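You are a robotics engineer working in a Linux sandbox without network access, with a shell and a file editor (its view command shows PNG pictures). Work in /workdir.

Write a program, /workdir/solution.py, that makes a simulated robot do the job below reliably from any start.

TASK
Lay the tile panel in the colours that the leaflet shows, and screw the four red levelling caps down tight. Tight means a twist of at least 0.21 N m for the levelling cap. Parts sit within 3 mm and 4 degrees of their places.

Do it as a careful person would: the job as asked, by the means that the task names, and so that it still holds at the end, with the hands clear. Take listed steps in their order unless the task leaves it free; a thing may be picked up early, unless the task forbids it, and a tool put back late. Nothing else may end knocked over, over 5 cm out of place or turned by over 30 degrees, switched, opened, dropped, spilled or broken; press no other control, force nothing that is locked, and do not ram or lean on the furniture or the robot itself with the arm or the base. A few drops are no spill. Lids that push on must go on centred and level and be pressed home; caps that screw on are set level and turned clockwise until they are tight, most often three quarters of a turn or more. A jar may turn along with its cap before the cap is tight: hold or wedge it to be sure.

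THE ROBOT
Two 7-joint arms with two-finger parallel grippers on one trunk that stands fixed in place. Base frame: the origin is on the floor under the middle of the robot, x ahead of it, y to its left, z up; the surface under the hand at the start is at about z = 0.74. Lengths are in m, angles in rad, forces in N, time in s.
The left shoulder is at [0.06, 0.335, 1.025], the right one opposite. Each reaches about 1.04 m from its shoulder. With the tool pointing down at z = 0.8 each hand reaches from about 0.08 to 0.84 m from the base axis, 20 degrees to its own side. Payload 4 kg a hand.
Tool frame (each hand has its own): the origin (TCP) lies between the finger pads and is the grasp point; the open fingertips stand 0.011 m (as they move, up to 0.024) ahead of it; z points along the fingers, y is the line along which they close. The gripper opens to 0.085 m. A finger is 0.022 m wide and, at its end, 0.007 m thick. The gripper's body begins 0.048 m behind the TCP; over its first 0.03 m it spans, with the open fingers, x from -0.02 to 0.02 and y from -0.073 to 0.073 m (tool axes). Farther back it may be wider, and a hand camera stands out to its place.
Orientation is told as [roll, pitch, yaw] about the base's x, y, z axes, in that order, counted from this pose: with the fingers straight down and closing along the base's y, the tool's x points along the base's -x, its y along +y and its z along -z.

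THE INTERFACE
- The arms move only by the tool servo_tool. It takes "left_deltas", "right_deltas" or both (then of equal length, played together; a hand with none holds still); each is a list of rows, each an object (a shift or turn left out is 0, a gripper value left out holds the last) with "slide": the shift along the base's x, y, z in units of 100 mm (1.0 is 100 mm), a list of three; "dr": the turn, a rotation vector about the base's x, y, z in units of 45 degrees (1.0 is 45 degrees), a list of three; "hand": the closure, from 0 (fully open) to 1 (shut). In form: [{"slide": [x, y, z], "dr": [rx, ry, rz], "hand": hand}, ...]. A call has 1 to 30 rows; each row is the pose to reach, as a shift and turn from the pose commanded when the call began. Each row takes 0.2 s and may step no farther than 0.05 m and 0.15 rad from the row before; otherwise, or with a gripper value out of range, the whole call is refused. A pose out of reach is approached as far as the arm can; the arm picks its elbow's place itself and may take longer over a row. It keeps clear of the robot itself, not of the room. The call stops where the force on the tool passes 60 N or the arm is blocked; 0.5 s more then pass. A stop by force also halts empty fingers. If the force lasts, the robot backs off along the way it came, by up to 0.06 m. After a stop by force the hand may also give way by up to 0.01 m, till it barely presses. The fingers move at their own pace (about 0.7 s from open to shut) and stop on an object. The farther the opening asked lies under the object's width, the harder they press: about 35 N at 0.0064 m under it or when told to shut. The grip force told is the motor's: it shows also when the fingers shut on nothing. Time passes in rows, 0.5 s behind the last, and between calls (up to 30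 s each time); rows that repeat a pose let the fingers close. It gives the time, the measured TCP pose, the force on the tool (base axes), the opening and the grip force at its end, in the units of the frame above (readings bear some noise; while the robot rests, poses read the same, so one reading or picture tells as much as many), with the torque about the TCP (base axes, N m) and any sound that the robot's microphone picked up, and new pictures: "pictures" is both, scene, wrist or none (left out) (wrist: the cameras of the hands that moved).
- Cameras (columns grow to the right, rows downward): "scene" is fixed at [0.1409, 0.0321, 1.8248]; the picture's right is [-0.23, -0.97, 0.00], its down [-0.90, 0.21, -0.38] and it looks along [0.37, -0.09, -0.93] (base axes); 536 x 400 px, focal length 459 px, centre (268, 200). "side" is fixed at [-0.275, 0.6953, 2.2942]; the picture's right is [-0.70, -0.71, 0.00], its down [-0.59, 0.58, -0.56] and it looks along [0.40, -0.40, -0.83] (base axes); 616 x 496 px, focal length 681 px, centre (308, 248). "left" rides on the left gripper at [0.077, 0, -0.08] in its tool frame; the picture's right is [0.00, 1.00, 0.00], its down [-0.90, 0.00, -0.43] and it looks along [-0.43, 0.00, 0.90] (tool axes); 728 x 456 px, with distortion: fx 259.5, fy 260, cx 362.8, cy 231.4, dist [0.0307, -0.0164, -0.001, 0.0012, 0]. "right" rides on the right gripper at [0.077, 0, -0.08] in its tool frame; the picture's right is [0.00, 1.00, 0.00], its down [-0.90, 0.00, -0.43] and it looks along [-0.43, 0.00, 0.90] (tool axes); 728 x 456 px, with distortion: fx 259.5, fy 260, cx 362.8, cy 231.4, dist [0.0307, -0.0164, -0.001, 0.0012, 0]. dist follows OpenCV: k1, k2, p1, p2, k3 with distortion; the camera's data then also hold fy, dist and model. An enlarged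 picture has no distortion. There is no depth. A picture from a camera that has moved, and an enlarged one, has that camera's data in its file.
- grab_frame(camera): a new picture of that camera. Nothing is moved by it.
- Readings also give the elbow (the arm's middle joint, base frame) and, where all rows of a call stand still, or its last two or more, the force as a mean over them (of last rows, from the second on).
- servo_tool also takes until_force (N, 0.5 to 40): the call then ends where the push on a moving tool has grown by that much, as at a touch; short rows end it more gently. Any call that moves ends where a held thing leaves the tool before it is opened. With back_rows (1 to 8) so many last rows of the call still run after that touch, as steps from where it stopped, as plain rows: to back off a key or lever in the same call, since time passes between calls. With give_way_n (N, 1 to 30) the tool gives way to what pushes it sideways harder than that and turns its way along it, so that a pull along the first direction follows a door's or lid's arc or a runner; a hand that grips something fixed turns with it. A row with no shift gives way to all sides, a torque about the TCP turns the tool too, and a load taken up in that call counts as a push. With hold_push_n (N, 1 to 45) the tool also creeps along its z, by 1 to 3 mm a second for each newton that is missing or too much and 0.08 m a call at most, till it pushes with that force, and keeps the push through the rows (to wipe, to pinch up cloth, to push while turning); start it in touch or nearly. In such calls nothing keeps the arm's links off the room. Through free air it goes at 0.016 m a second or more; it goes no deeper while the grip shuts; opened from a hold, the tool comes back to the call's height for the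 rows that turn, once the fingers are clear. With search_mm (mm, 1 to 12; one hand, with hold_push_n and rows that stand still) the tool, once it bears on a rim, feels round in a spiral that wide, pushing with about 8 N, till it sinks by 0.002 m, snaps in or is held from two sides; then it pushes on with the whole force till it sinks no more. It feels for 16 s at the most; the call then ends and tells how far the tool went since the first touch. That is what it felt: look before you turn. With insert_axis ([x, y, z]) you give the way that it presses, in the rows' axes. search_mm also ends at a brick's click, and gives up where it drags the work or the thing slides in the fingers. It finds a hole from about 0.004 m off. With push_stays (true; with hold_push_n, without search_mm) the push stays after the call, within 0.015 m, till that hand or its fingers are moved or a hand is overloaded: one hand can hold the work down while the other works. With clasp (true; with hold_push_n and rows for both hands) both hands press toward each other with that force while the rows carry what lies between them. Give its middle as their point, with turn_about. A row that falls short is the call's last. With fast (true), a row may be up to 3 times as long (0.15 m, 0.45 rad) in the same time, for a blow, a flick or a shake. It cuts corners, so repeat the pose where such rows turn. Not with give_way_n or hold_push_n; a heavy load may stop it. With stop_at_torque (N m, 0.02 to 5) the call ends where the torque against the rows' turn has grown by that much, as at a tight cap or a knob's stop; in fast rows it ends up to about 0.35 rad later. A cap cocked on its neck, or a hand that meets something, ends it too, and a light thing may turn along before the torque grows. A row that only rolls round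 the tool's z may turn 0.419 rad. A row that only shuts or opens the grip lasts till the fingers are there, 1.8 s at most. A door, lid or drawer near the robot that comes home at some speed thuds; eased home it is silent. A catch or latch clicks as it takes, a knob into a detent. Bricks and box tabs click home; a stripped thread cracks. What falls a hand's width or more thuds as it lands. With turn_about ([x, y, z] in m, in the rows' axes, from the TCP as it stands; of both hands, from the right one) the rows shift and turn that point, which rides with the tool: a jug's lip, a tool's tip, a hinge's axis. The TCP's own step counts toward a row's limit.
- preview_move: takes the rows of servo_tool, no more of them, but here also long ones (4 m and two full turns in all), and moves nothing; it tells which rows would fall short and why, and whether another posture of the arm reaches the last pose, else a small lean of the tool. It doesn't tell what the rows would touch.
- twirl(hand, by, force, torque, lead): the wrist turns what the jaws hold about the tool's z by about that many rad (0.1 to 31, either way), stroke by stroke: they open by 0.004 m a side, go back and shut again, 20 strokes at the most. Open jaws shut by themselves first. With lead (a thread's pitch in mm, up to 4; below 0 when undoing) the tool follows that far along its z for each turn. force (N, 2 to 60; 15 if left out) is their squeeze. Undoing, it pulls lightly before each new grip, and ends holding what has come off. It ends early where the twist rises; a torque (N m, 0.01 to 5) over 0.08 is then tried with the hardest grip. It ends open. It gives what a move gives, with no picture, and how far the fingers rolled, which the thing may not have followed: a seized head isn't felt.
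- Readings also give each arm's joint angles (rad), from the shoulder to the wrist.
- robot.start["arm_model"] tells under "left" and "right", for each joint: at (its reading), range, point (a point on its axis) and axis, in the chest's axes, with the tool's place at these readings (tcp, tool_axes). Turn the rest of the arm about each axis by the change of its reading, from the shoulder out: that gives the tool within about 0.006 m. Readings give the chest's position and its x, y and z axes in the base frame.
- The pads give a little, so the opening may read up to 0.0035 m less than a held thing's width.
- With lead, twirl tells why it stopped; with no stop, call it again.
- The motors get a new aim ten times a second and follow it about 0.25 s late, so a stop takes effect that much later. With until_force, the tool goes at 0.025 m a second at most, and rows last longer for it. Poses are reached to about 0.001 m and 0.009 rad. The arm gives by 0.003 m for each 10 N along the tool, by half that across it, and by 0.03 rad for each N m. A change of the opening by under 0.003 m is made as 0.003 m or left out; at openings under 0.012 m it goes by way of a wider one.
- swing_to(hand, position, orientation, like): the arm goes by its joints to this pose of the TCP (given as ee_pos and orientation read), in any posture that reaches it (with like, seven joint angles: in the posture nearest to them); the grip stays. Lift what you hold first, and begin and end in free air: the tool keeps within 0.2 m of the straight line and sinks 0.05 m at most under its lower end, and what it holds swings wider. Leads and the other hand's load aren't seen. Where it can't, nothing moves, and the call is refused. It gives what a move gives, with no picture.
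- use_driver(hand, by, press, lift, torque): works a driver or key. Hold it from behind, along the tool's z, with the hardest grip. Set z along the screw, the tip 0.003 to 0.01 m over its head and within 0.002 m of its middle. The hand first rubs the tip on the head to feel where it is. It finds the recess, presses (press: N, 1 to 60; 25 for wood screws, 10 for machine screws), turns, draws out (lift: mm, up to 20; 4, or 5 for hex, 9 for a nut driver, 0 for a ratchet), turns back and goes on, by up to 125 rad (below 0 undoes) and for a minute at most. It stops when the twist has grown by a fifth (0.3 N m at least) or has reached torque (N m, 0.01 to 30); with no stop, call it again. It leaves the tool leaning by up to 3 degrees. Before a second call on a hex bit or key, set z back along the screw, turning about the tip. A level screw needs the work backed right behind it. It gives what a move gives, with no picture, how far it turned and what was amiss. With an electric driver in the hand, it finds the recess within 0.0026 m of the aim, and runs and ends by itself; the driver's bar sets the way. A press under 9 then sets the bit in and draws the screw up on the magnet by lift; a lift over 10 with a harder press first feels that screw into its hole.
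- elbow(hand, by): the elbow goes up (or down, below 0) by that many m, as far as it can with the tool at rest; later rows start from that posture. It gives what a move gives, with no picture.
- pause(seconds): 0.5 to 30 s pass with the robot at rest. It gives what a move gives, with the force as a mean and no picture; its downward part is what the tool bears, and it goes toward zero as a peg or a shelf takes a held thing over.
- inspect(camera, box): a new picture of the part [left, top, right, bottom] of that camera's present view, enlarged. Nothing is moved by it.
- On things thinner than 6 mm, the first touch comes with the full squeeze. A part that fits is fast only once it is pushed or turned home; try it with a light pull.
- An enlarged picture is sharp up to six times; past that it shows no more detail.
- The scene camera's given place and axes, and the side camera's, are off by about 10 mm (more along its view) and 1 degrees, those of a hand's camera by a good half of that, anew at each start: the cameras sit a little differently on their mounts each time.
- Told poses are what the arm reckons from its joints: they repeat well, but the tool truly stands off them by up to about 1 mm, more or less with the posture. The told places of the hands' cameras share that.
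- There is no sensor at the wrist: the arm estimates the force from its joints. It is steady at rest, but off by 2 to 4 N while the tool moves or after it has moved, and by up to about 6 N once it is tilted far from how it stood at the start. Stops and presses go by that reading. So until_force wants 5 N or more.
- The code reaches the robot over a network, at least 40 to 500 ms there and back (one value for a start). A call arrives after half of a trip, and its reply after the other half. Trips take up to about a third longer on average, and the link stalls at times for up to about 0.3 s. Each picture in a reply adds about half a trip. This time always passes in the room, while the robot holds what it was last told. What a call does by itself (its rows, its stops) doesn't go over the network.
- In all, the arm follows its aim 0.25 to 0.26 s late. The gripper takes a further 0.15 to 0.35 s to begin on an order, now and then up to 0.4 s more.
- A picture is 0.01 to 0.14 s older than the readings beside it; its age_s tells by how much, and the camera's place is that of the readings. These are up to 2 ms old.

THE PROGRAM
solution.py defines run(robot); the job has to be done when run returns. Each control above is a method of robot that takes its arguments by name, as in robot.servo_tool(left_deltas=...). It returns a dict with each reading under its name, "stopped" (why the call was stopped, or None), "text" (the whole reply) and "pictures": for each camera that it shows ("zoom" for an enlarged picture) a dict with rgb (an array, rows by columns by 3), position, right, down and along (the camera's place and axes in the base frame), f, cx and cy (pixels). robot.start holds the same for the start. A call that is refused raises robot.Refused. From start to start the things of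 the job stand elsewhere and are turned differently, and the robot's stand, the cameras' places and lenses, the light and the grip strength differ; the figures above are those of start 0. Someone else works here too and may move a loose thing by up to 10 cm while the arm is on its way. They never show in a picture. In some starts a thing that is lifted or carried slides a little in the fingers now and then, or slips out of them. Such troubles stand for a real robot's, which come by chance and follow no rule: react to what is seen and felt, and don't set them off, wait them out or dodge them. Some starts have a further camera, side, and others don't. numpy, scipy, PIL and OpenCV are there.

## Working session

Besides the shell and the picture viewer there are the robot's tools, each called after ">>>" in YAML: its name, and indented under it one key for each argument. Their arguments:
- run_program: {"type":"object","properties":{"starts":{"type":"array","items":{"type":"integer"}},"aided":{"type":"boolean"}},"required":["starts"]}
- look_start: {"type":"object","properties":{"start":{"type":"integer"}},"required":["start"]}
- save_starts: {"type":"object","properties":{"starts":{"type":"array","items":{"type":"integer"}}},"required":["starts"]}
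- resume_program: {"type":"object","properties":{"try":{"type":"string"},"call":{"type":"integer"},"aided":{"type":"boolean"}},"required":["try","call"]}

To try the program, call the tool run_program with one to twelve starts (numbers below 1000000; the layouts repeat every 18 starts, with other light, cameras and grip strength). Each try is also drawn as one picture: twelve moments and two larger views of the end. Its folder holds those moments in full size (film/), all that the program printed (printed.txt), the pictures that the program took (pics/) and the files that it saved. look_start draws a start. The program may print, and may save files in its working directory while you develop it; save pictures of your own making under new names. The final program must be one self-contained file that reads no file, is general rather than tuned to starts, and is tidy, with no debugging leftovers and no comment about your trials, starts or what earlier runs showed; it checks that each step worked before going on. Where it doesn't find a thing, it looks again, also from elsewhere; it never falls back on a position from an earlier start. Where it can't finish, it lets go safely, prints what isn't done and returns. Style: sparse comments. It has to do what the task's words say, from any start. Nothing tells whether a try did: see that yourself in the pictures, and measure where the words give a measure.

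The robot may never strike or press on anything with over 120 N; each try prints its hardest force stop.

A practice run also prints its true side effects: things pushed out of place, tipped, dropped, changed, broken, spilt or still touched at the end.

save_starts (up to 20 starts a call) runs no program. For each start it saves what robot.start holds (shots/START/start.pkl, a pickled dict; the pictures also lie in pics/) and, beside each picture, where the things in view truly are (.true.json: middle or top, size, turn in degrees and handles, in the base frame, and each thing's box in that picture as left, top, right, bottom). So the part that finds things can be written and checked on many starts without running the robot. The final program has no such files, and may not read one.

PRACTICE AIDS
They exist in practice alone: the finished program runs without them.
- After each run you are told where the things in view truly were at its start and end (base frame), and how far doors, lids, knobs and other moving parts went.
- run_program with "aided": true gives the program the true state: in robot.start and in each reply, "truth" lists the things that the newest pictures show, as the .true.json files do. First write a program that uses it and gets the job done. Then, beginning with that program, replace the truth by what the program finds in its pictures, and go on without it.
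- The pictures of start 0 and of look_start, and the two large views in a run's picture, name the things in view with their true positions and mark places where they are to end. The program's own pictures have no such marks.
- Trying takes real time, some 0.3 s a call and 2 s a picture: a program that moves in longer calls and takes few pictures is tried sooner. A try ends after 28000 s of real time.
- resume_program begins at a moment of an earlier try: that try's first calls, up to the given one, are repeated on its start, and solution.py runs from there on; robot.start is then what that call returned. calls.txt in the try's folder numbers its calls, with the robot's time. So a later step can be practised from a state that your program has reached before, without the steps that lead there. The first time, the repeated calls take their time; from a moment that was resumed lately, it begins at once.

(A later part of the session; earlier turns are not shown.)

View /workdir/v/scenes0.png

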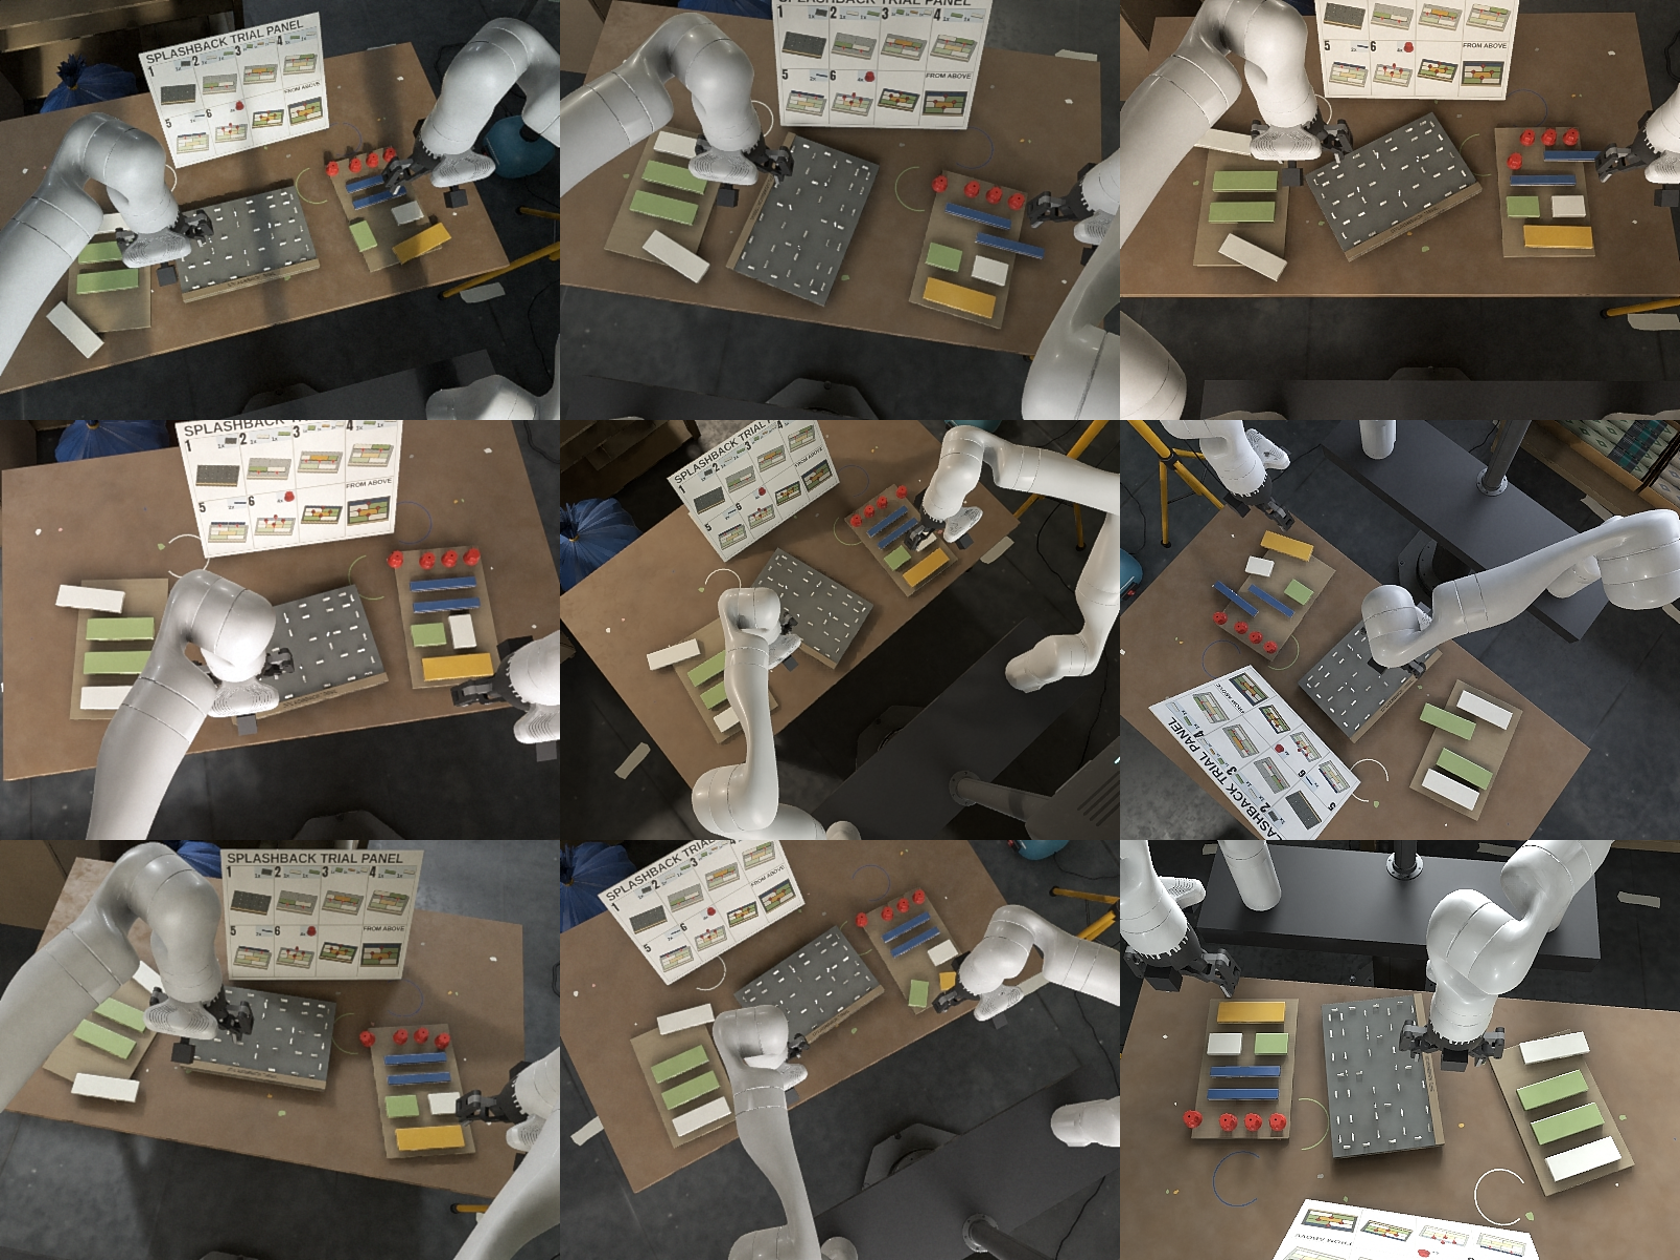

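View /workdir/v/scenes1.png

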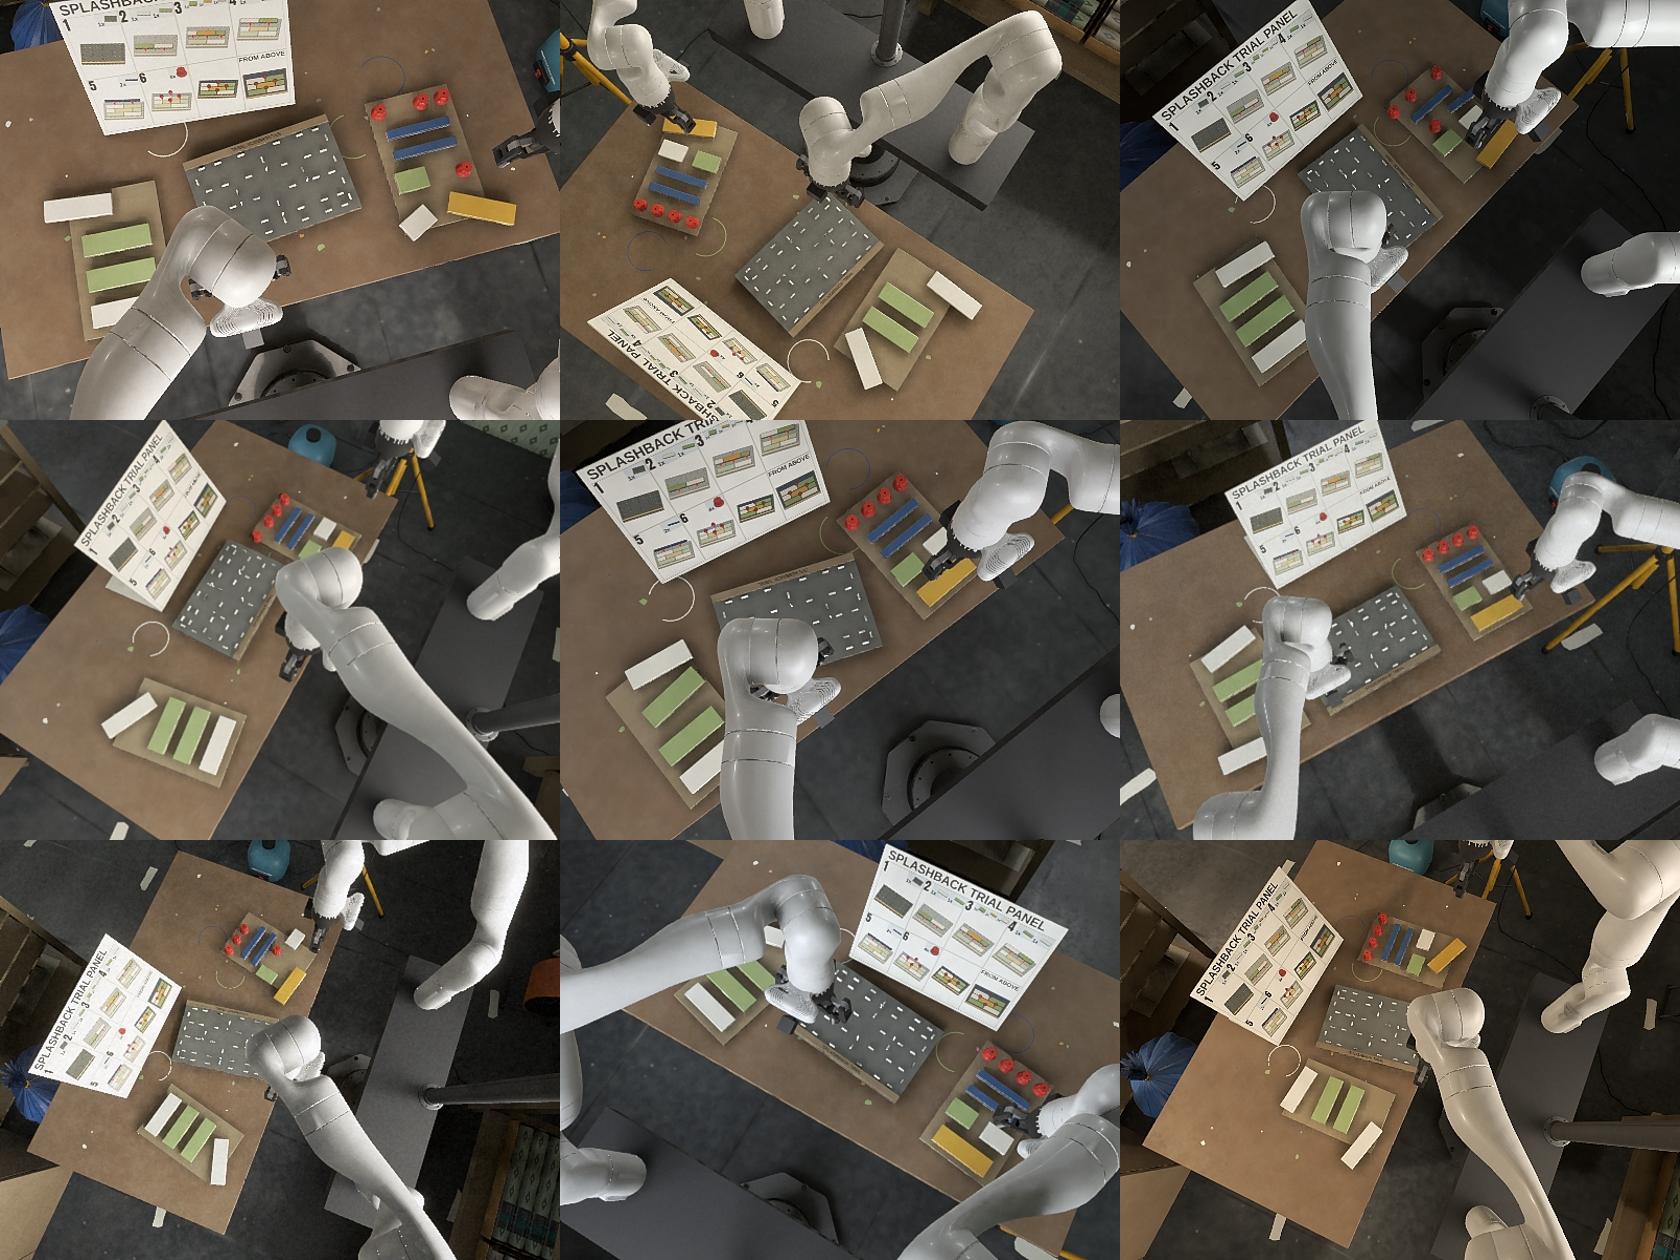

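```bash
cd /workdir; sed -n 131,400p tl.txt | sed 's/\[0.14, 0.045, 0.012\]//; s/\[0.033, 0.033, 0.025\]//; s/\[0.14, 0.02, 0.012\]//; s/\[0.068, 0.045, 0.012\]//; s/0 \[0.749, 0.761\]//; s/0 \[0.749, 0.774\]//; s/\[0.19, 0.3, 0.009\]//; s/0 \[0.74, 0.749\]//; s/tile//' | tr -d '\n' | sed 's/==/\n==/g; s/   */ | /g'
```

```text
 | backer board [0.667, 0.084, 0.763] [0.324, 0.216, 0.047] -83.0 0 [0.74, 0.787] | white half | [0.594, -0.272, 0.755] | -89.0 | white wall | [0.516, 0.467, 0.755] | -94.0 | white wall | [0.757, 0.394, 0.755] | 77.0 | yellow wall | [0.502, -0.291, 0.755] | -114.0 
== 8 ['scene', 'right', 'left', 'side'] [0.5338, 0.1036, 1.0207] [0.4642, -0.2831, 1.0504] [0.0002, -0.0001, 1.0247] | blue border | [0.502, -0.281, 0.755] | -85.0 | blue border | [0.549, -0.277, 0.755] | -85.0 | green half | [0.438, -0.239, 0.755] | -85.0 | green wall | [0.488, 0.34, 0.755] | -67.0 | green wall | [0.555, 0.368, 0.755] | -67.0 | levelling cap [0.598, -0.2, 0.761] | -85.0 | levelling cap [0.603, -0.248, 0.761] | -85.0 | levelling cap [0.606, -0.366, 0.761] | 147.0 | levelling cap [0.607, -0.296, 0.761] | -85.0 | small | board [0.485, -0.283, 0.744] | -85.0 | backer board [0.479, -0.01, 0.763] [0.324, 0.216, 0.047] -168.0 0 [0.74, 0.787] | leaflet [0.847, 0.078, 0.873] [0.42, 0.193, 0.265] -94.0 0 [0.74, 1.005] | white half | [0.447, -0.335, 0.755] | -85.0 | white wall | [0.397, 0.347, 0.755] | -74.0 | white wall | [0.621, 0.396, 0.755] | -67.0 | yellow wall | [0.371, -0.293, 0.755] | -85.0 
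== 9 ['scene', 'right', 'left', 'side'] [0.374, 0.0415, 1.0245] [0.4534, -0.4481, 1.0389] [-0.0, -0.0001, 1.0246] | blue border | [0.573, -0.393, 0.755] | -90.0 | blue border | [0.62, -0.393, 0.755] | -90.0 | green half | [0.513, -0.345, 0.755] | -90.0 | green wall | [0.473, 0.287, 0.755] | -93.0 | green wall | [0.545, 0.283, 0.755] | -93.0 | levelling cap [0.508, -0.459, 0.761] | -105.0 | levelling cap [0.676, -0.465, 0.761] | -90.0 | levelling cap [0.676, -0.417, 0.761] | -90.0 | levelling cap [0.676, -0.321, 0.761] | -90.0 | long | board [0.509, 0.285, 0.744] | -93.0 | small | board [0.556, -0.393, 0.744] | -90.0 | backer board [0.577, -0.055, 0.763] [0.324, 0.216, 0.047] 95.0 0 [0.74, 0.787] | white half | [0.423, -0.33, 0.755] | -64.0 | white wall | [0.401, 0.29, 0.755] | -93.0 | white wall | [0.632, 0.348, 0.755] | -97.0 | yellow wall | [0.418, -0.467, 0.755] | 63.0 
== 10 ['scene', 'right', 'left', 'side'] [0.4354, 0.1484, 1.0883] [0.4807, -0.2536, 1.0034] [-0.0001, -0.0001, 1.0248] | blue border | [0.555, -0.249, 0.755] | -75.0 | blue border | [0.601, -0.236, 0.755] | -75.0 | green half | [0.485, -0.218, 0.755] | -75.0 | green wall | [0.504, 0.42, 0.755] | -90.0 | green wall | [0.576, 0.42, 0.755] | -90.0 | levelling cap [0.636, -0.152, 0.761] | -75.0 | levelling cap [0.648, -0.198, 0.761] | -75.0 | levelling cap [0.661, -0.245, 0.761] | -75.0 | levelling cap [0.674, -0.291, 0.761] | -75.0 | small | board [0.539, -0.253, 0.744] | -75.0 | backer board [0.547, 0.157, 0.763] [0.324, 0.216, 0.047] 169.0 0 [0.74, 0.787] | white half | [0.51, -0.311, 0.755] | -75.0 | white wall | [0.416, 0.508, 0.755] | -94.0 | white wall | [0.671, 0.403, 0.755] | 54.0 | yellow wall | [0.431, -0.316, 0.755] | -64.0 
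== 11 ['scene', 'right', 'left', 'side'] [0.4572, 0.048, 0.9865] [0.455, -0.2977, 1.0373] [-0.0001, 0.0001, 1.0246] | blue border | [0.609, -0.458, 0.755] | -98.0 | blue border | [0.664, -0.37, 0.755] | -92.0 | green half | [0.559, -0.318, 0.755] | -92.0 | green wall | [0.559, 0.314, 0.755] | -98.0 | green wall | [0.631, 0.304, 0.755] | -98.0 | levelling cap [0.613, -0.329, 0.761] | 100.0 | levelling cap [0.717, -0.444, 0.761] | -92.0 | levelling cap [0.72, -0.282, 0.761] | 93.0 | levelling cap [0.721, -0.348, 0.761] | -92.0 | long | board [0.595, 0.309, 0.744] | -98.0 | small | board [0.6, -0.368, 0.744] | -92.0 | backer board [0.603, -0.075, 0.763] [0.324, 0.216, 0.047] -6.0 0 [0.74, 0.787] | white half | [0.555, -0.414, 0.755] | -92.0 | white wall | [0.488, 0.324, 0.755] | -98.0 | white wall | [0.696, 0.26, 0.755] | -103.0 | yellow wall | [0.46, -0.409, 0.755] | -84.0 
== 12 ['scene', 'right', 'left', 'side'] [0.4335, 0.1545, 1.0588] [0.4694, -0.2741, 1.0934] [0.0001, -0.0003, 1.0247] | blue border | [0.646, -0.273, 0.755] | -92.0 | blue border | [0.693, -0.274, 0.755] | -92.0 | green half | [0.588, -0.223, 0.755] | -92.0 | green wall | [0.599, 0.405, 0.755] | -80.0 | green wall | [0.67, 0.417, 0.755] | -80.0 | levelling cap [0.747, -0.348, 0.761] | -92.0 | levelling cap [0.748, -0.3, 0.761] | -92.0 | levelling cap [0.75, -0.252, 0.761] | -92.0 | levelling cap [0.755, -0.187, 0.761] | 81.0 | small | board [0.629, -0.272, 0.744] | -92.0 | backer board [0.712, 0.022, 0.763] [0.324, 0.216, 0.047] -88.0 0 [0.74, 0.787] | white half | [0.585, -0.319, 0.755] | -92.0 | white wall | [0.528, 0.393, 0.755] | -80.0 | white wall | [0.77, 0.445, 0.755] | -114.0 | yellow wall | [0.514, -0.269, 0.755] | -92.0 
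== 13 ['scene', 'right', 'left', 'side'] [0.5165, 0.1681, 0.9919] [0.5146, -0.1749, 0.9916] [0.0, 0.0, 1.0249] | blue border | [0.646, -0.208, 0.755] | -87.0 | blue border | [0.693, -0.206, 0.755] | -87.0 | green half | [0.584, -0.164, 0.755] | -87.0 | green wall | [0.575, 0.42, 0.755] | -87.0 | green wall | [0.665, 0.405, 0.755] | 97.0 | levelling cap [0.745, -0.131, 0.761] | -87.0 | levelling cap [0.748, -0.179, 0.761] | -87.0 | levelling cap [0.75, -0.227, 0.761] | -87.0 | levelling cap [0.753, -0.275, 0.761] | -87.0 | long | board [0.611, 0.422, 0.744] | -87.0 | small | board [0.629, -0.209, 0.744] | -87.0 | backer board [0.64, 0.102, 0.763] [0.324, 0.216, 0.047] 70.0 0 [0.74, 0.787] | white half | [0.589, -0.26, 0.755] | -87.0 | white wall | [0.503, 0.416, 0.755] | -87.0 | white wall | [0.741, 0.393, 0.755] | 83.0 | yellow wall | [0.515, -0.216, 0.755] | -87.0 
== 14 ['scene', 'right', 'left', 'side'] [0.504, 0.202, 1.0224] [0.4578, -0.2933, 1.0363] [0.0001, -0.0, 1.0248] | blue border | [0.657, -0.289, 0.755] | -89.0 | blue border | [0.704, -0.288, 0.755] | -89.0 | green half | [0.596, -0.241, 0.755] | -89.0 | green wall | [0.609, 0.37, 0.755] | -87.0 | green wall | [0.681, 0.374, 0.755] | -87.0 | levelling cap [0.759, -0.216, 0.761] | -89.0 | levelling cap [0.76, -0.36, 0.761] | -89.0 | levelling cap [0.76, -0.312, 0.761] | -89.0 | levelling cap [0.76, -0.264, 0.761] | -89.0 | long | board [0.645, 0.372, 0.744] | -87.0 | small | board [0.64, -0.289, 0.744] | -89.0 | backer board [0.607, 0.061, 0.763] [0.324, 0.216, 0.047] -88.0 0 [0.74, 0.787] | white half | [0.597, -0.337, 0.755] | -89.0 | white wall | [0.506, 0.432, 0.755] | -93.0 | white wall | [0.774, 0.37, 0.755] | 103.0 | yellow wall | [0.525, -0.29, 0.755] | -89.0 
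== 15 ['scene', 'right', 'left', 'side'] [0.4382, 0.142, 1.084] [0.4744, -0.2641, 1.0012] [-0.0, -0.0, 1.0248] | blue border | [0.664, -0.281, 0.755] | -102.0 | blue border | [0.71, -0.291, 0.755] | -102.0 | green half | [0.62, -0.195, 0.755] | 167.0 | green wall | [0.617, 0.41, 0.755] | -103.0 | green wall | [0.687, 0.395, 0.755] | -103.0 | levelling cap [0.62, -0.293, 0.761] | -16.0 | levelling cap [0.76, -0.326, 0.761] | -102.0 | levelling cap [0.77, -0.279, 0.761] | -102.0 | levelling cap [0.78, -0.232, 0.761] | -102.0 | small | board [0.648, -0.278, 0.744] | -102.0 | backer board [0.664, 0.075, 0.763] [0.324, 0.216, 0.047] 9.0 0 [0.74, 0.787] | white half | [0.574, -0.358, 0.755] | -104.0 | white wall | [0.527, 0.447, 0.755] | -72.0 | white wall | [0.757, 0.379, 0.755] | -103.0 | yellow wall | [0.528, -0.186, 0.755] | 76.0 
== 16 ['scene', 'right', 'left', 'side'] [0.5341, 0.1, 1.015] [0.5184, -0.3535, 0.9893] [-0.0, 0.0002, 1.0248] | blue border | [0.612, -0.331, 0.755] | -98.0 | blue border | [0.659, -0.338, 0.755] | -98.0 | green half | [0.559, -0.276, 0.755] | -98.0 | green wall | [0.559, 0.365, 0.755] | -105.0 | green wall | [0.628, 0.346, 0.755] | -105.0 | levelling cap [0.704, -0.417, 0.761] | -98.0 | levelling cap [0.711, -0.37, 0.761] | -98.0 | levelling cap [0.718, -0.322, 0.761] | -98.0 | levelling cap [0.724, -0.275, 0.761] | -98.0 | long | board [0.593, 0.355, 0.744] | -105.0 | small | board [0.595, -0.329, 0.744] | -98.0 | backer board [0.629, 0.02, 0.763] [0.324, 0.216, 0.047] -97.0 0 [0.74, 0.787] | white half | [0.546, -0.371, 0.755] | -98.0 | white wall | [0.489, 0.384, 0.755] | -105.0 | white wall | [0.727, 0.386, 0.755] | -80.0 | yellow wall | [0.481, -0.313, 0.755] | -98.0 
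== 17 ['scene', 'right', 'left', 'side'] [0.3758, 0.0099, 1.038] [0.4679, -0.4366, 1.065] [-0.0001, -0.0001, 1.0248] | blue border | [0.608, -0.362, 0.755] | -87.0 | blue border | [0.655, -0.36, 0.755] | -87.0 | green half | [0.545, -0.318, 0.755] | -87.0 | green wall | [0.544, 0.195, 0.755] | -89.0 | green wall | [0.616, 0.197, 0.755] | -89.0 | levelling cap [0.707, -0.285, 0.761] | -87.0 | levelling cap [0.709, -0.333, 0.761] | -87.0 | levelling cap [0.712, -0.38, 0.761] | -87.0 | levelling cap [0.715, -0.428, 0.761] | -87.0 | long | board [0.58, 0.196, 0.744] | -89.0 | small | board [0.591, -0.363, 0.744] | -87.0 | backer board [0.58, -0.068, 0.763] [0.324, 0.216, 0.047] -171.0 0 [0.74, 0.787] | white half | [0.551, -0.414, 0.755] | -87.0 | white wall | [0.463, 0.274, 0.755] | 75.0 | white wall | [0.711, 0.204, 0.755] | 83.0 | yellow wall | [0.463, -0.389, 0.755] | -113.0 
```

```bash
cd /workdir; cat > solution.py <<'E'
import numpy as np
from PIL import Image
def run(robot):
    r=robot.inspect(camera='scene',box=[135,10,325,165])
    print(r['text']); print({k:v for k,v in r['pictures']['zoom'].items() if k!='rgb'}, r['pictures']['zoom']['rgb'].shape)
    r=robot.swing_to(hand='left',position=[0.45,0.35,1.0],orientation=[0,0,0]); print(r['text'])
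    r=robot.swing_to(hand='right',position=[0.53,0.0,0.93],orientation=[0,0,0]); print(r['text'])
    r=robot.grab_frame(camera='right'); print(r['text'])
    r=robot.inspect(camera='right',box=[180,40,540,300])
    print({k:v for k,v in r['pictures']['zoom'].items() if k!='rgb'}, r['pictures']['zoom']['rgb'].shape)
    r=robot.inspect(camera='right',box=[300,120,420,200])
    print({k:v for k,v in r['pictures']['zoom'].items() if k!='rgb'}, r['pictures']['zoom']['rgb'].shape)
    r=robot.swing_to(hand='right',position=[0.66,0.0,0.98],orientation=[0,-0.4,0]); print(r['text'])
    r=robot.grab_frame(camera='right')
    r=robot.inspect(camera='right',box=[180,60,540,320])
    r=robot.swing_to(hand='right',position=[0.64,-0.33,0.86],orientation=[0,0,0]); print(r['text'])
    r=robot.grab_frame(camera='right')
    r=robot.inspect(camera='right',box=[260,160,460,300])
E
```

```text
(no output)
```

>>> run_program:
  starts: [0]
  aided: true

```text
start 0: the program ran to its end; ended at 12 s after 12 calls; force stops 0; side effects: none; picture: runs/002_start0/film.png
truly, at the start (base frame, m): tile backer board middle [0.535, 0.013, 0.763], turned -89.0 degrees; green wall tile middle [0.514, 0.335, 0.755], turned -97.0 degrees; white wall tile middle [0.656, 0.317, 0.755], turned -97.0 degrees; white half tile middle [0.51, -0.398, 0.755], turned -85.0 degrees; yellow wall tile middle [0.429, -0.405, 0.755], turned 104.0 degrees; green half tile middle [0.479, -0.273, 0.755], turned 7.0 degrees; white wall tile middle [0.421, 0.418, 0.755], turned -144.0 degrees; green wall tile middle [0.585, 0.326, 0.755], turned -97.0 degrees; blue border tile middle [0.566, -0.345, 0.755], turned -85.0 degrees; blue border tile middle [0.613, -0.341, 0.755],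 turned -85.0 degrees; levelling cap middle [0.671, -0.252, 0.761], turned 24.0 degrees; levelling cap middle [0.666, -0.312, 0.761], turned -85.0 degrees; levelling cap middle [0.671, -0.36, 0.761], turned -85.0 degrees; levelling cap middle [0.675, -0.408, 0.761], turned -85.0 degrees; small tile board middle [0.549, -0.347, 0.744], turned -85.0 degrees; long tile board middle [0.549, 0.33, 0.744], turned -97.0 degrees
truly, at the end (base frame, m): tile backer board middle [0.535, 0.013, 0.763], turned -89.0 degrees; green wall tile middle [0.514, 0.335, 0.755], turned -97.0 degrees; white wall tile middle [0.656, 0.317, 0.755], turned -97.0 degrees; white half tile middle [0.51, -0.398, 0.755], turned -85.0 degrees; yellow wall tile middle [0.429, -0.405, 0.755], turned 104.0 degrees; green half tile middle [0.479, -0.273, 0.755], turned 7.0 degrees; white wall tile middle [0.421, 0.418, 0.755], turned -144.0 degrees; green wall tile middle [0.585, 0.326, 0.755], turned -97.0 degrees; blue border tile middle [0.566, -0.345, 0.755], turned -85.0 degrees; blue border tile middle [0.613, -0.341, 0.755], turned -85.0 degrees; levelling cap middle [0.671, -0.252, 0.761], turned 24.0 degrees; levelling cap middle [0.666, -0.312, 0.761], turned -85.0 degrees; levelling cap middle [0.671, -0.36, 0.761], turned -85.0 degrees; levelling cap middle [0.675, -0.408, 0.761], turned -85.0 degrees; small tile board middle [0.549, -0.347, 0.744], turned -85.0 degrees; long tile board middle [0.549, 0.33, 0.744], turned -97.0 degrees
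idth: 0.0851
left_grip_force: 0.0
left_joint angles: [-0.911, 0.859, -1.686, 1.703, 0.85, 1.571, 2.304]
left_elbow: [0.2431, 0.5861, 1.305]
right_ee_pos: [0.5305, -0.0002, 0.9299]
right_orientation: [0.003, 0.003, -0.004]
right_force: [-1.1, -1.0, 1.3]
right_torque: [0.04, -0.11, -0.02]
right_gripper_width: 0.0851
right_grip_force: 0.1
right_joint angles: [0.323, 0.799, -0.599, 1.162, 0.428, 1.3, 2.248]
right_elbow: [0.346, -0.2409, 1.3211]
chest position: [0.0002, 0.0002, 1.0248]
chest axes: [[1.0, 0.0, 0.0], [0.0, 1.0, 0.0], [0.0, 0.0, 1.0]]
taken
{'position': array([ 4.5320e-01, -3.0000e-04,  1.0101e+00]), 'right': array([0.0038, 1.    , 0.0046]), 'down': array([ 0.9047, -0.0054,  0.4259]), 'along': array([ 0.426 ,  0.0025, -0.9048]), 'f': 458.3, 'cx': 369.5, 'cy': 332.6, 'age_s': 0.081} (453, 728, 3)
{'position': array([ 4.5310e-01, -4.0000e-04,  1.0101e+00]), 'right': array([0.0038, 1.    , 0.0047]), 'down': array([ 0.9048, -0.0054,  0.4257]), 'along': array([ 0.4259,  0.0026, -0.9048]), 'f': 1485.6, 'cx': 380.1, 'cy': 632.3, 'age_s': 0.089} (453, 728, 3)
clock: 8.8
left_ee_pos: [0.4498, 0.3499, 0.9998]
left_orientation: [0.002, 0.0, 0.002]
left_force: [0.5, -1.4, 1.6]
left_torque: [0.33, 0.04, 0.02]
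left_gripper_width: 0.0851
left_grip_force: 0.1
left_joint angles: [-0.911, 0.859, -1.686, 1.703, 0.85, 1.571, 2.304]
left_elbow: [0.2431, 0.5861, 1.305]
right_ee_pos: [0.6601, 0.0, 0.9796]
right_orientation: [0.002, -0.394, 0.001]
right_force: [0.9, -0.6, 0.5]
right_torque: [0.11, 0.12, 0.05]
right_gripper_width: 0.0851
right_grip_force: 0.0
right_joint angles: [0.442, 0.749, -0.335, 1.08, 0.532, 1.066, 2.292]
right_elbow: [0.3198, -0.213, 1.3339]
chest position: [0.0002, 0.0002, 1.0248]
chest axes: [[1.0, 0.0, 0.0], [0.0, 1.0, 0.0], [0.0, 0.0, 1.0]]
clock: 12.2
left_ee_pos: [0.4499, 0.3498, 0.9997]
left_orientation: [0.0, 0.0, 0.002]
left_force: [0.7, -1.6, 2.2]
left_torque: [0.33, 0.09, 0.03]
left_gripper_width: 0.0851
left_grip_force: 0.1
left_joint angles: [-0.911, 0.859, -1.686, 1.703, 0.85, 1.571, 2.304]
left_elbow: [0.2431, 0.5861, 1.305]
right_ee_pos: [0.6401, -0.3302, 0.8597]
right_orientation: [-0.002, -0.002, 0.0]
right_force: [-0.3, 0.2, 1.5]
right_torque: [0.01, -0.2, 0.02]
right_gripper_width: 0.0851
right_grip_force: 0.0
right_joint angles: [-0.475, 1.096, -1.157, 1.236, 0.981, 1.382, 2.539]
right_elbow: [0.3859, -0.5079, 1.222]
chest position: [0.0002, 0.0002, 1.0248]
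chest axes: [[1.0, -0.0001, 0.0], [0.0001, 1.0, 0.0], [0.0, 0.0, 1.0]]
```

```bash
cd /workdir; ls -R runs/002_start0 | head -60; cat runs/002_start0/calls.txt | cut -c1-200; head -5 runs/002_start0/printed.txt | cut -c1-600
```

```text
runs/002_start0:
calls.txt
film
film.png
pics
printed.txt
solution.py

runs/002_start0/film:
00_0s.png
01_0s.png
02_7s.png
03_7s.png
04_7s.png
05_7s.png
06_12s.png
07_12s.png
08_12s.png
09_12s.png
10_12s.png
11_12s.png

runs/002_start0/pics:
000_left.json
000_left.png
000_right.json
000_right.png
000_scene.json
000_scene.png
000_side.json
000_side.png
001_zoom.json
001_zoom.png
005_right.json
005_right.png
006_zoom.json
006_zoom.png
007_zoom.json
007_zoom.png
009_right.json
009_right.png
010_zoom.json
010_zoom.png
013_right.json
013_right.png
014_zoom.json
014_zoom.png
1 0.1 s inspect
2 3.2 s swing_to
3 6.9 s swing_to
4 7.0 s grab_frame
5 7.1 s inspect
6 7.3 s inspect
7 8.8 s swing_to
8 8.9 s grab_frame
9 9.0 s inspect
10 12.2 s swing_to
11 12.2 s grab_frame
12 12.3 s inspect
2.58 times; it has an f, cx and cy of its own
{'position': array([0.1409, 0.0321, 1.8248]), 'right': array([-0.2285, -0.9735,  0.    ]), 'down': array([-0.901 ,  0.2115, -0.3789]), 'along': array([ 0.3689, -0.0866, -0.9254]), 'f': 1185.6, 'cx': 366.1, 'cy': 490.3, 'age_s': 0.084} (400, 536, 3)
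clock: 3.2
left_ee_pos: [0.4498, 0.3501, 0.9997]
left_orientation: [0.0, 0.0, 0.002]
```

View /workdir/runs/002_start0/film.png

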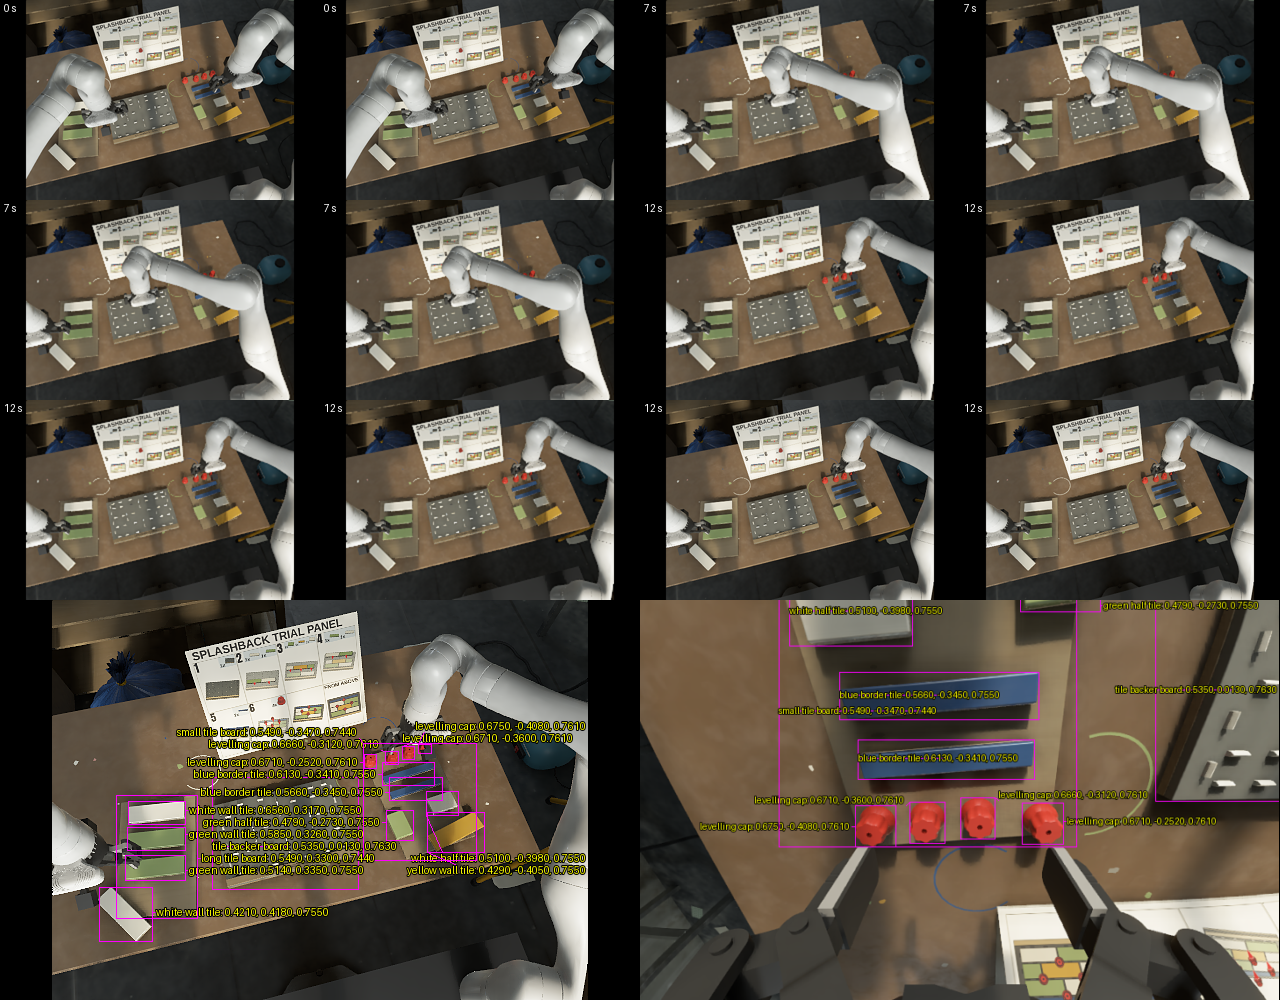

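View /workdir/runs/002_start0/pics/001_zoom.png

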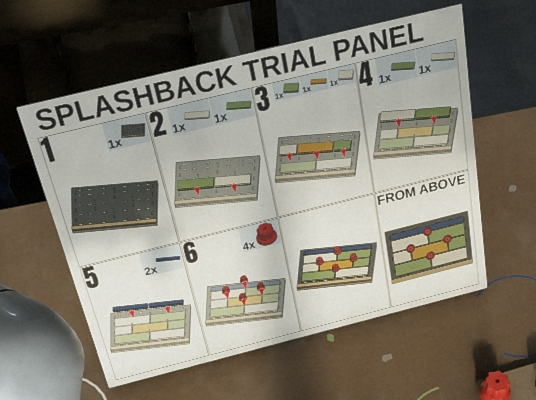

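View /workdir/runs/002_start0/pics/006_zoom.png

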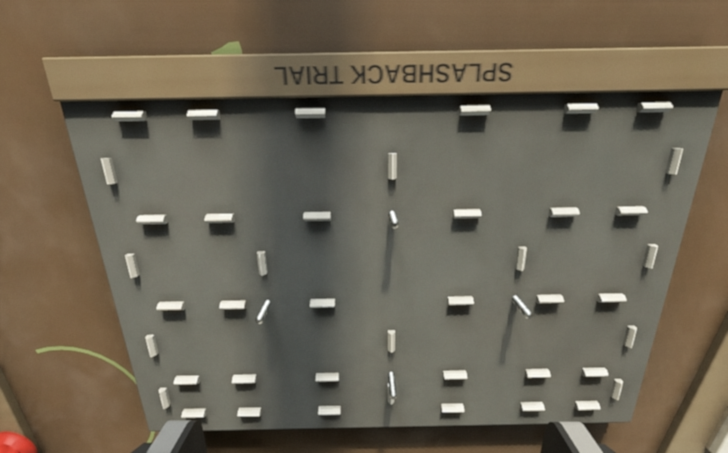

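View /workdir/runs/002_start0/pics/007_zoom.png

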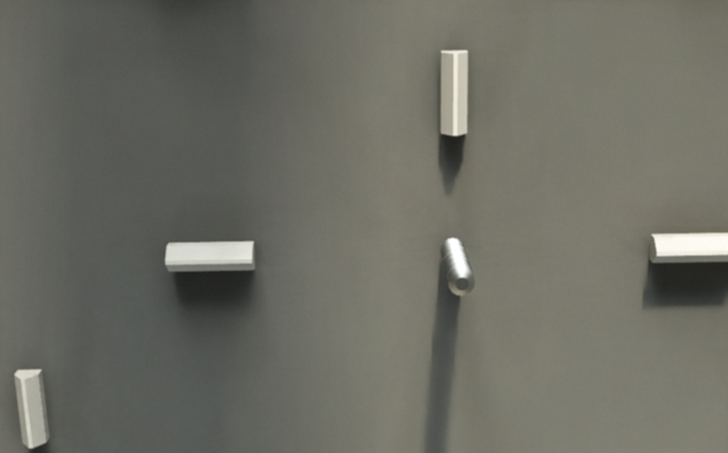

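View /workdir/runs/002_start0/pics/010_zoom.png

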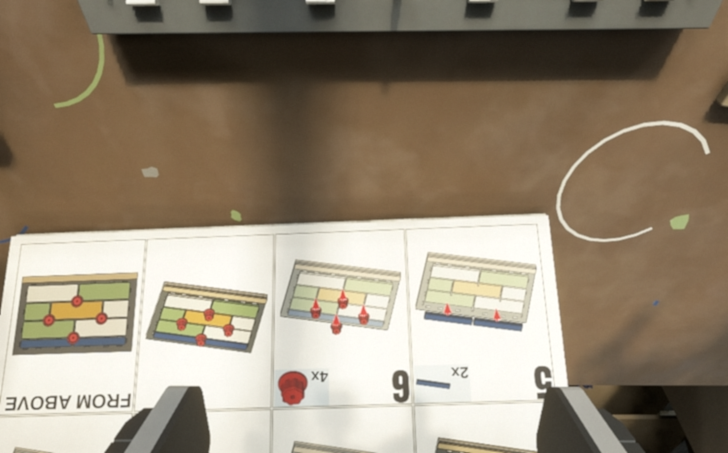

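View /workdir/runs/002_start0/pics/014_zoom.png

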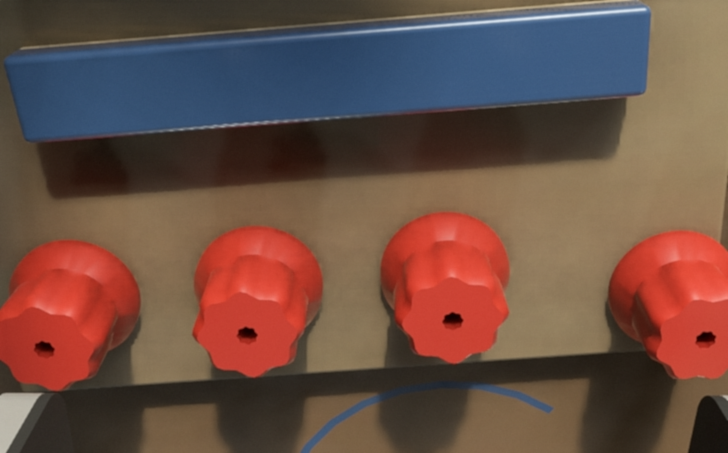

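>>> save_starts:
  starts: [18,36,54,24,42,30,48,1008,1014,500003]

```text
shots/18: start.pkl, pics/000_scene.true.json, pics/000_right.true.json, pics/000_left.true.json, pics/000_side.true.json
shots/36: start.pkl, pics/000_scene.true.json, pics/000_right.true.json, pics/000_left.true.json, pics/000_side.true.json
shots/54: start.pkl, pics/000_scene.true.json, pics/000_right.true.json, pics/000_left.true.json, pics/000_side.true.json
shots/24: start.pkl, pics/000_scene.true.json, pics/000_right.true.json, pics/000_left.true.json, pics/000_side.true.json
shots/42: start.pkl, pics/000_scene.true.json, pics/000_right.true.json, pics/000_left.true.json, pics/000_side.true.json
shots/30: start.pkl, pics/000_scene.true.json, pics/000_right.true.json, pics/000_left.true.json, pics/000_side.true.json
shots/48: start.pkl, pics/000_scene.true.json, pics/000_right.true.json, pics/000_left.true.json, pics/000_side.true.json
shots/1008: start.pkl, pics/000_scene.true.json, pics/000_right.true.json, pics/000_left.true.json, pics/000_side.true.json
shots/1014: start.pkl, pics/000_scene.true.json, pics/000_right.true.json, pics/000_left.true.json, pics/000_side.true.json
shots/500003: start.pkl, pics/000_scene.true.json, pics/000_right.true.json, pics/000_left.true.json, pics/000_side.true.json
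```

```bash
cd /workdir; python3 - <<'E'
import json,glob,pickle,sys
for s in [0,18,36,54,1008,6,24,42,1014,12,30,48,17,500003]:
    d={}
    for f in sorted(glob.glob(f'shots/{s}/pics/*.true.json')):
        for t in json.load(open(f))['things']:
            d[(t['name'],tuple(t['centre']))]=t
    st=pickle.load(open(f'shots/{s}/start.pkl','rb'))
    print('==',s,s%18,list(st['pictures']),st['left_ee_pos'],st['right_ee_pos'], [(k,v['f'],v['rgb'].shape) for k,v in st['pictures'].items()])
    print('    ',[(k[0][:10],d[k]['centre'],d[k]['yaw'],d[k]['tilt']) for k in sorted(d) if 'backer' in k[0] or 'yellow' in k[0] or 'leaf' in k[0] or d[k]['tilt']])
E
```

```text
== 0 0 ['scene', 'right', 'left', 'side'] [0.4398, 0.1328, 1.0759] [0.4486, -0.3069, 1.0936] [('scene', 459.4, (400, 536, 3)), ('right', 259.5, (456, 728, 3)), ('left', 259.5, (456, 728, 3)), ('side', 681.4, (496, 616, 3))]
     [('tile backe', [0.535, 0.013, 0.763], -89.0, 0), ('yellow wal', [0.429, -0.405, 0.755], 104.0, 0)]
== 18 0 ['scene', 'right', 'left', 'side'] [0.4466, 0.108, 1.0342] [0.5048, -0.3902, 1.0404] [('scene', 473.4, (400, 536, 3)), ('right', 259.5, (456, 728, 3)), ('left', 259.5, (456, 728, 3)), ('side', 681.4, (496, 616, 3))]
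     [('tile backe', [0.535, 0.013, 0.763], -89.0, 0), ('yellow wal', [0.429, -0.405, 0.755], 104.0, 0)]
== 36 0 ['scene', 'right', 'left', 'side'] [0.4447, 0.1172, 1.0699] [0.4907, -0.3328, 1.0231] [('scene', 437.0, (400, 536, 3)), ('right', 259.5, (456, 728, 3)), ('left', 259.5, (456, 728, 3)), ('side', 515.8, (496, 616, 3))]
     [('tile backe', [0.535, 0.013, 0.763], -89.0, 0), ('yellow wal', [0.429, -0.405, 0.755], 104.0, 0)]
== 54 0 ['scene', 'right', 'left', 'side'] [0.4535, 0.0753, 1.0661] [0.4771, -0.2602, 1.0167] [('scene', 371.5, (400, 536, 3)), ('right', 259.5, (456, 728, 3)), ('left', 259.5, (456, 728, 3)), ('side', 503.2, (496, 616, 3))]
     [('tile backe', [0.535, 0.013, 0.763], -89.0, 0), ('yellow wal', [0.429, -0.405, 0.755], 104.0, 0)]
== 1008 0 ['scene', 'right', 'left', 'side'] [0.5248, 0.1403, 1.0195] [0.5702, -0.3772, 0.9974] [('scene', 361.1, (400, 536, 3)), ('right', 259.5, (456, 728, 3)), ('left', 259.5, (456, 728, 3)), ('side', 564.8, (496, 616, 3))]
     [('tile backe', [0.535, 0.013, 0.763], -89.0, 0), ('yellow wal', [0.429, -0.405, 0.755], 104.0, 0)]
== 6 6 ['scene', 'right', 'left', 'side'] [0.5404, 0.0558, 1.091] [0.4813, -0.4019, 1.06] [('scene', 473.2, (400, 536, 3)), ('right', 259.5, (456, 728, 3)), ('left', 259.5, (456, 728, 3)), ('side', 593.6, (496, 616, 3))]
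     [('levelling ', [0.73, -0.233, 0.759], 167.0, 30), ('tile backe', [0.696, 0.007, 0.763], -89.0, 0), ('yellow wal', [0.525, -0.389, 0.755], -76.0, 0)]
== 24 6 ['scene', 'right', 'left', 'side'] [0.4439, 0.1171, 1.0607] [0.4411, -0.3188, 1.0423] [('scene', 344.4, (400, 536, 3)), ('right', 259.5, (456, 728, 3)), ('left', 259.5, (456, 728, 3)), ('side', 681.4, (496, 616, 3))]
     [('levelling ', [0.73, -0.233, 0.759], 167.0, 30), ('tile backe', [0.696, 0.007, 0.763], -89.0, 0), ('yellow wal', [0.525, -0.39, 0.755], -76.0, 0)]
== 42 6 ['scene', 'right', 'left', 'side'] [0.4479, 0.1044, 1.0668] [0.4663, -0.2804, 1.0927] [('scene', 424.0, (400, 536, 3)), ('right', 259.5, (456, 728, 3)), ('left', 259.5, (456, 728, 3)), ('side', 484.9, (496, 616, 3))]
     [('levelling ', [0.73, -0.233, 0.759], 167.0, 30), ('tile backe', [0.696, 0.007, 0.763], -89.0, 0), ('yellow wal', [0.525, -0.39, 0.755], -76.0, 0)]
== 1014 6 ['scene', 'right', 'left', 'side'] [0.4558, 0.0575, 0.9966] [0.4696, -0.2743, 1.0385] [('scene', 411.5, (400, 536, 3)), ('right', 259.5, (456, 728, 3)), ('left', 259.5, (456, 728, 3)), ('side', 681.4, (496, 616, 3))]
     [('levelling ', [0.73, -0.233, 0.759], 167.0, 30), ('tile backe', [0.696, 0.007, 0.763], -89.0, 0), ('yellow wal', [0.525, -0.39, 0.755], -76.0, 0)]
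== 12 12 ['scene', 'right', 'left', 'side'] [0.4335, 0.1545, 1.0588] [0.4694, -0.2741, 1.0934] [('scene', 372.3, (400, 536, 3)), ('right', 259.5, (456, 728, 3)), ('left', 259.5, (456, 728, 3)), ('side', 537.4, (496, 616, 3))]
     [('tile backe', [0.712, 0.022, 0.763], -88.0, 0), ('yellow wal', [0.514, -0.269, 0.755], -92.0, 0)]
== 30 12 ['scene', 'right', 'left', 'side'] [0.5066, 0.1956, 1.0029] [0.4938, -0.2275, 1.0578] [('scene', 428.0, (400, 536, 3)), ('right', 259.5, (456, 728, 3)), ('left', 259.5, (456, 728, 3)), ('side', 681.4, (496, 616, 3))]
     [('tile backe', [0.712, 0.022, 0.763], -88.0, 0), ('yellow wal', [0.514, -0.269, 0.755], -92.0, 0)]
== 48 12 ['scene', 'right', 'left', 'side'] [0.4518, 0.0858, 1.0592] [0.4676, -0.2782, 1.0741] [('scene', 375.0, (400, 536, 3)), ('right', 259.5, (456, 728, 3)), ('left', 259.5, (456, 728, 3)), ('side', 681.4, (496, 616, 3))]
     [('tile backe', [0.712, 0.022, 0.763], -88.0, 0), ('yellow wal', [0.514, -0.269, 0.755], -92.0, 0)]
== 17 17 ['scene', 'right', 'left', 'side'] [0.3758, 0.0099, 1.038] [0.4679, -0.4366, 1.065] [('scene', 328.9, (400, 536, 3)), ('right', 259.5, (456, 728, 3)), ('left', 259.5, (456, 728, 3)), ('side', 528.4, (496, 616, 3))]
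     [('tile backe', [0.58, -0.068, 0.763], -171.0, 0), ('yellow wal', [0.463, -0.389, 0.755], -113.0, 0)]
== 500003 17 ['scene', 'right', 'left', 'side'] [0.4551, 0.0637, 1.0941] [0.5277, -0.4368, 1.0342] [('scene', 549.5, (400, 536, 3)), ('right', 259.5, (456, 728, 3)), ('left', 259.5, (456, 728, 3)), ('side', 681.4, (496, 616, 3))]
     [('tile backe', [0.58, -0.068, 0.763], -171.0, 0), ('yellow wal', [0.463, -0.389, 0.755], -113.0, 0)]
```

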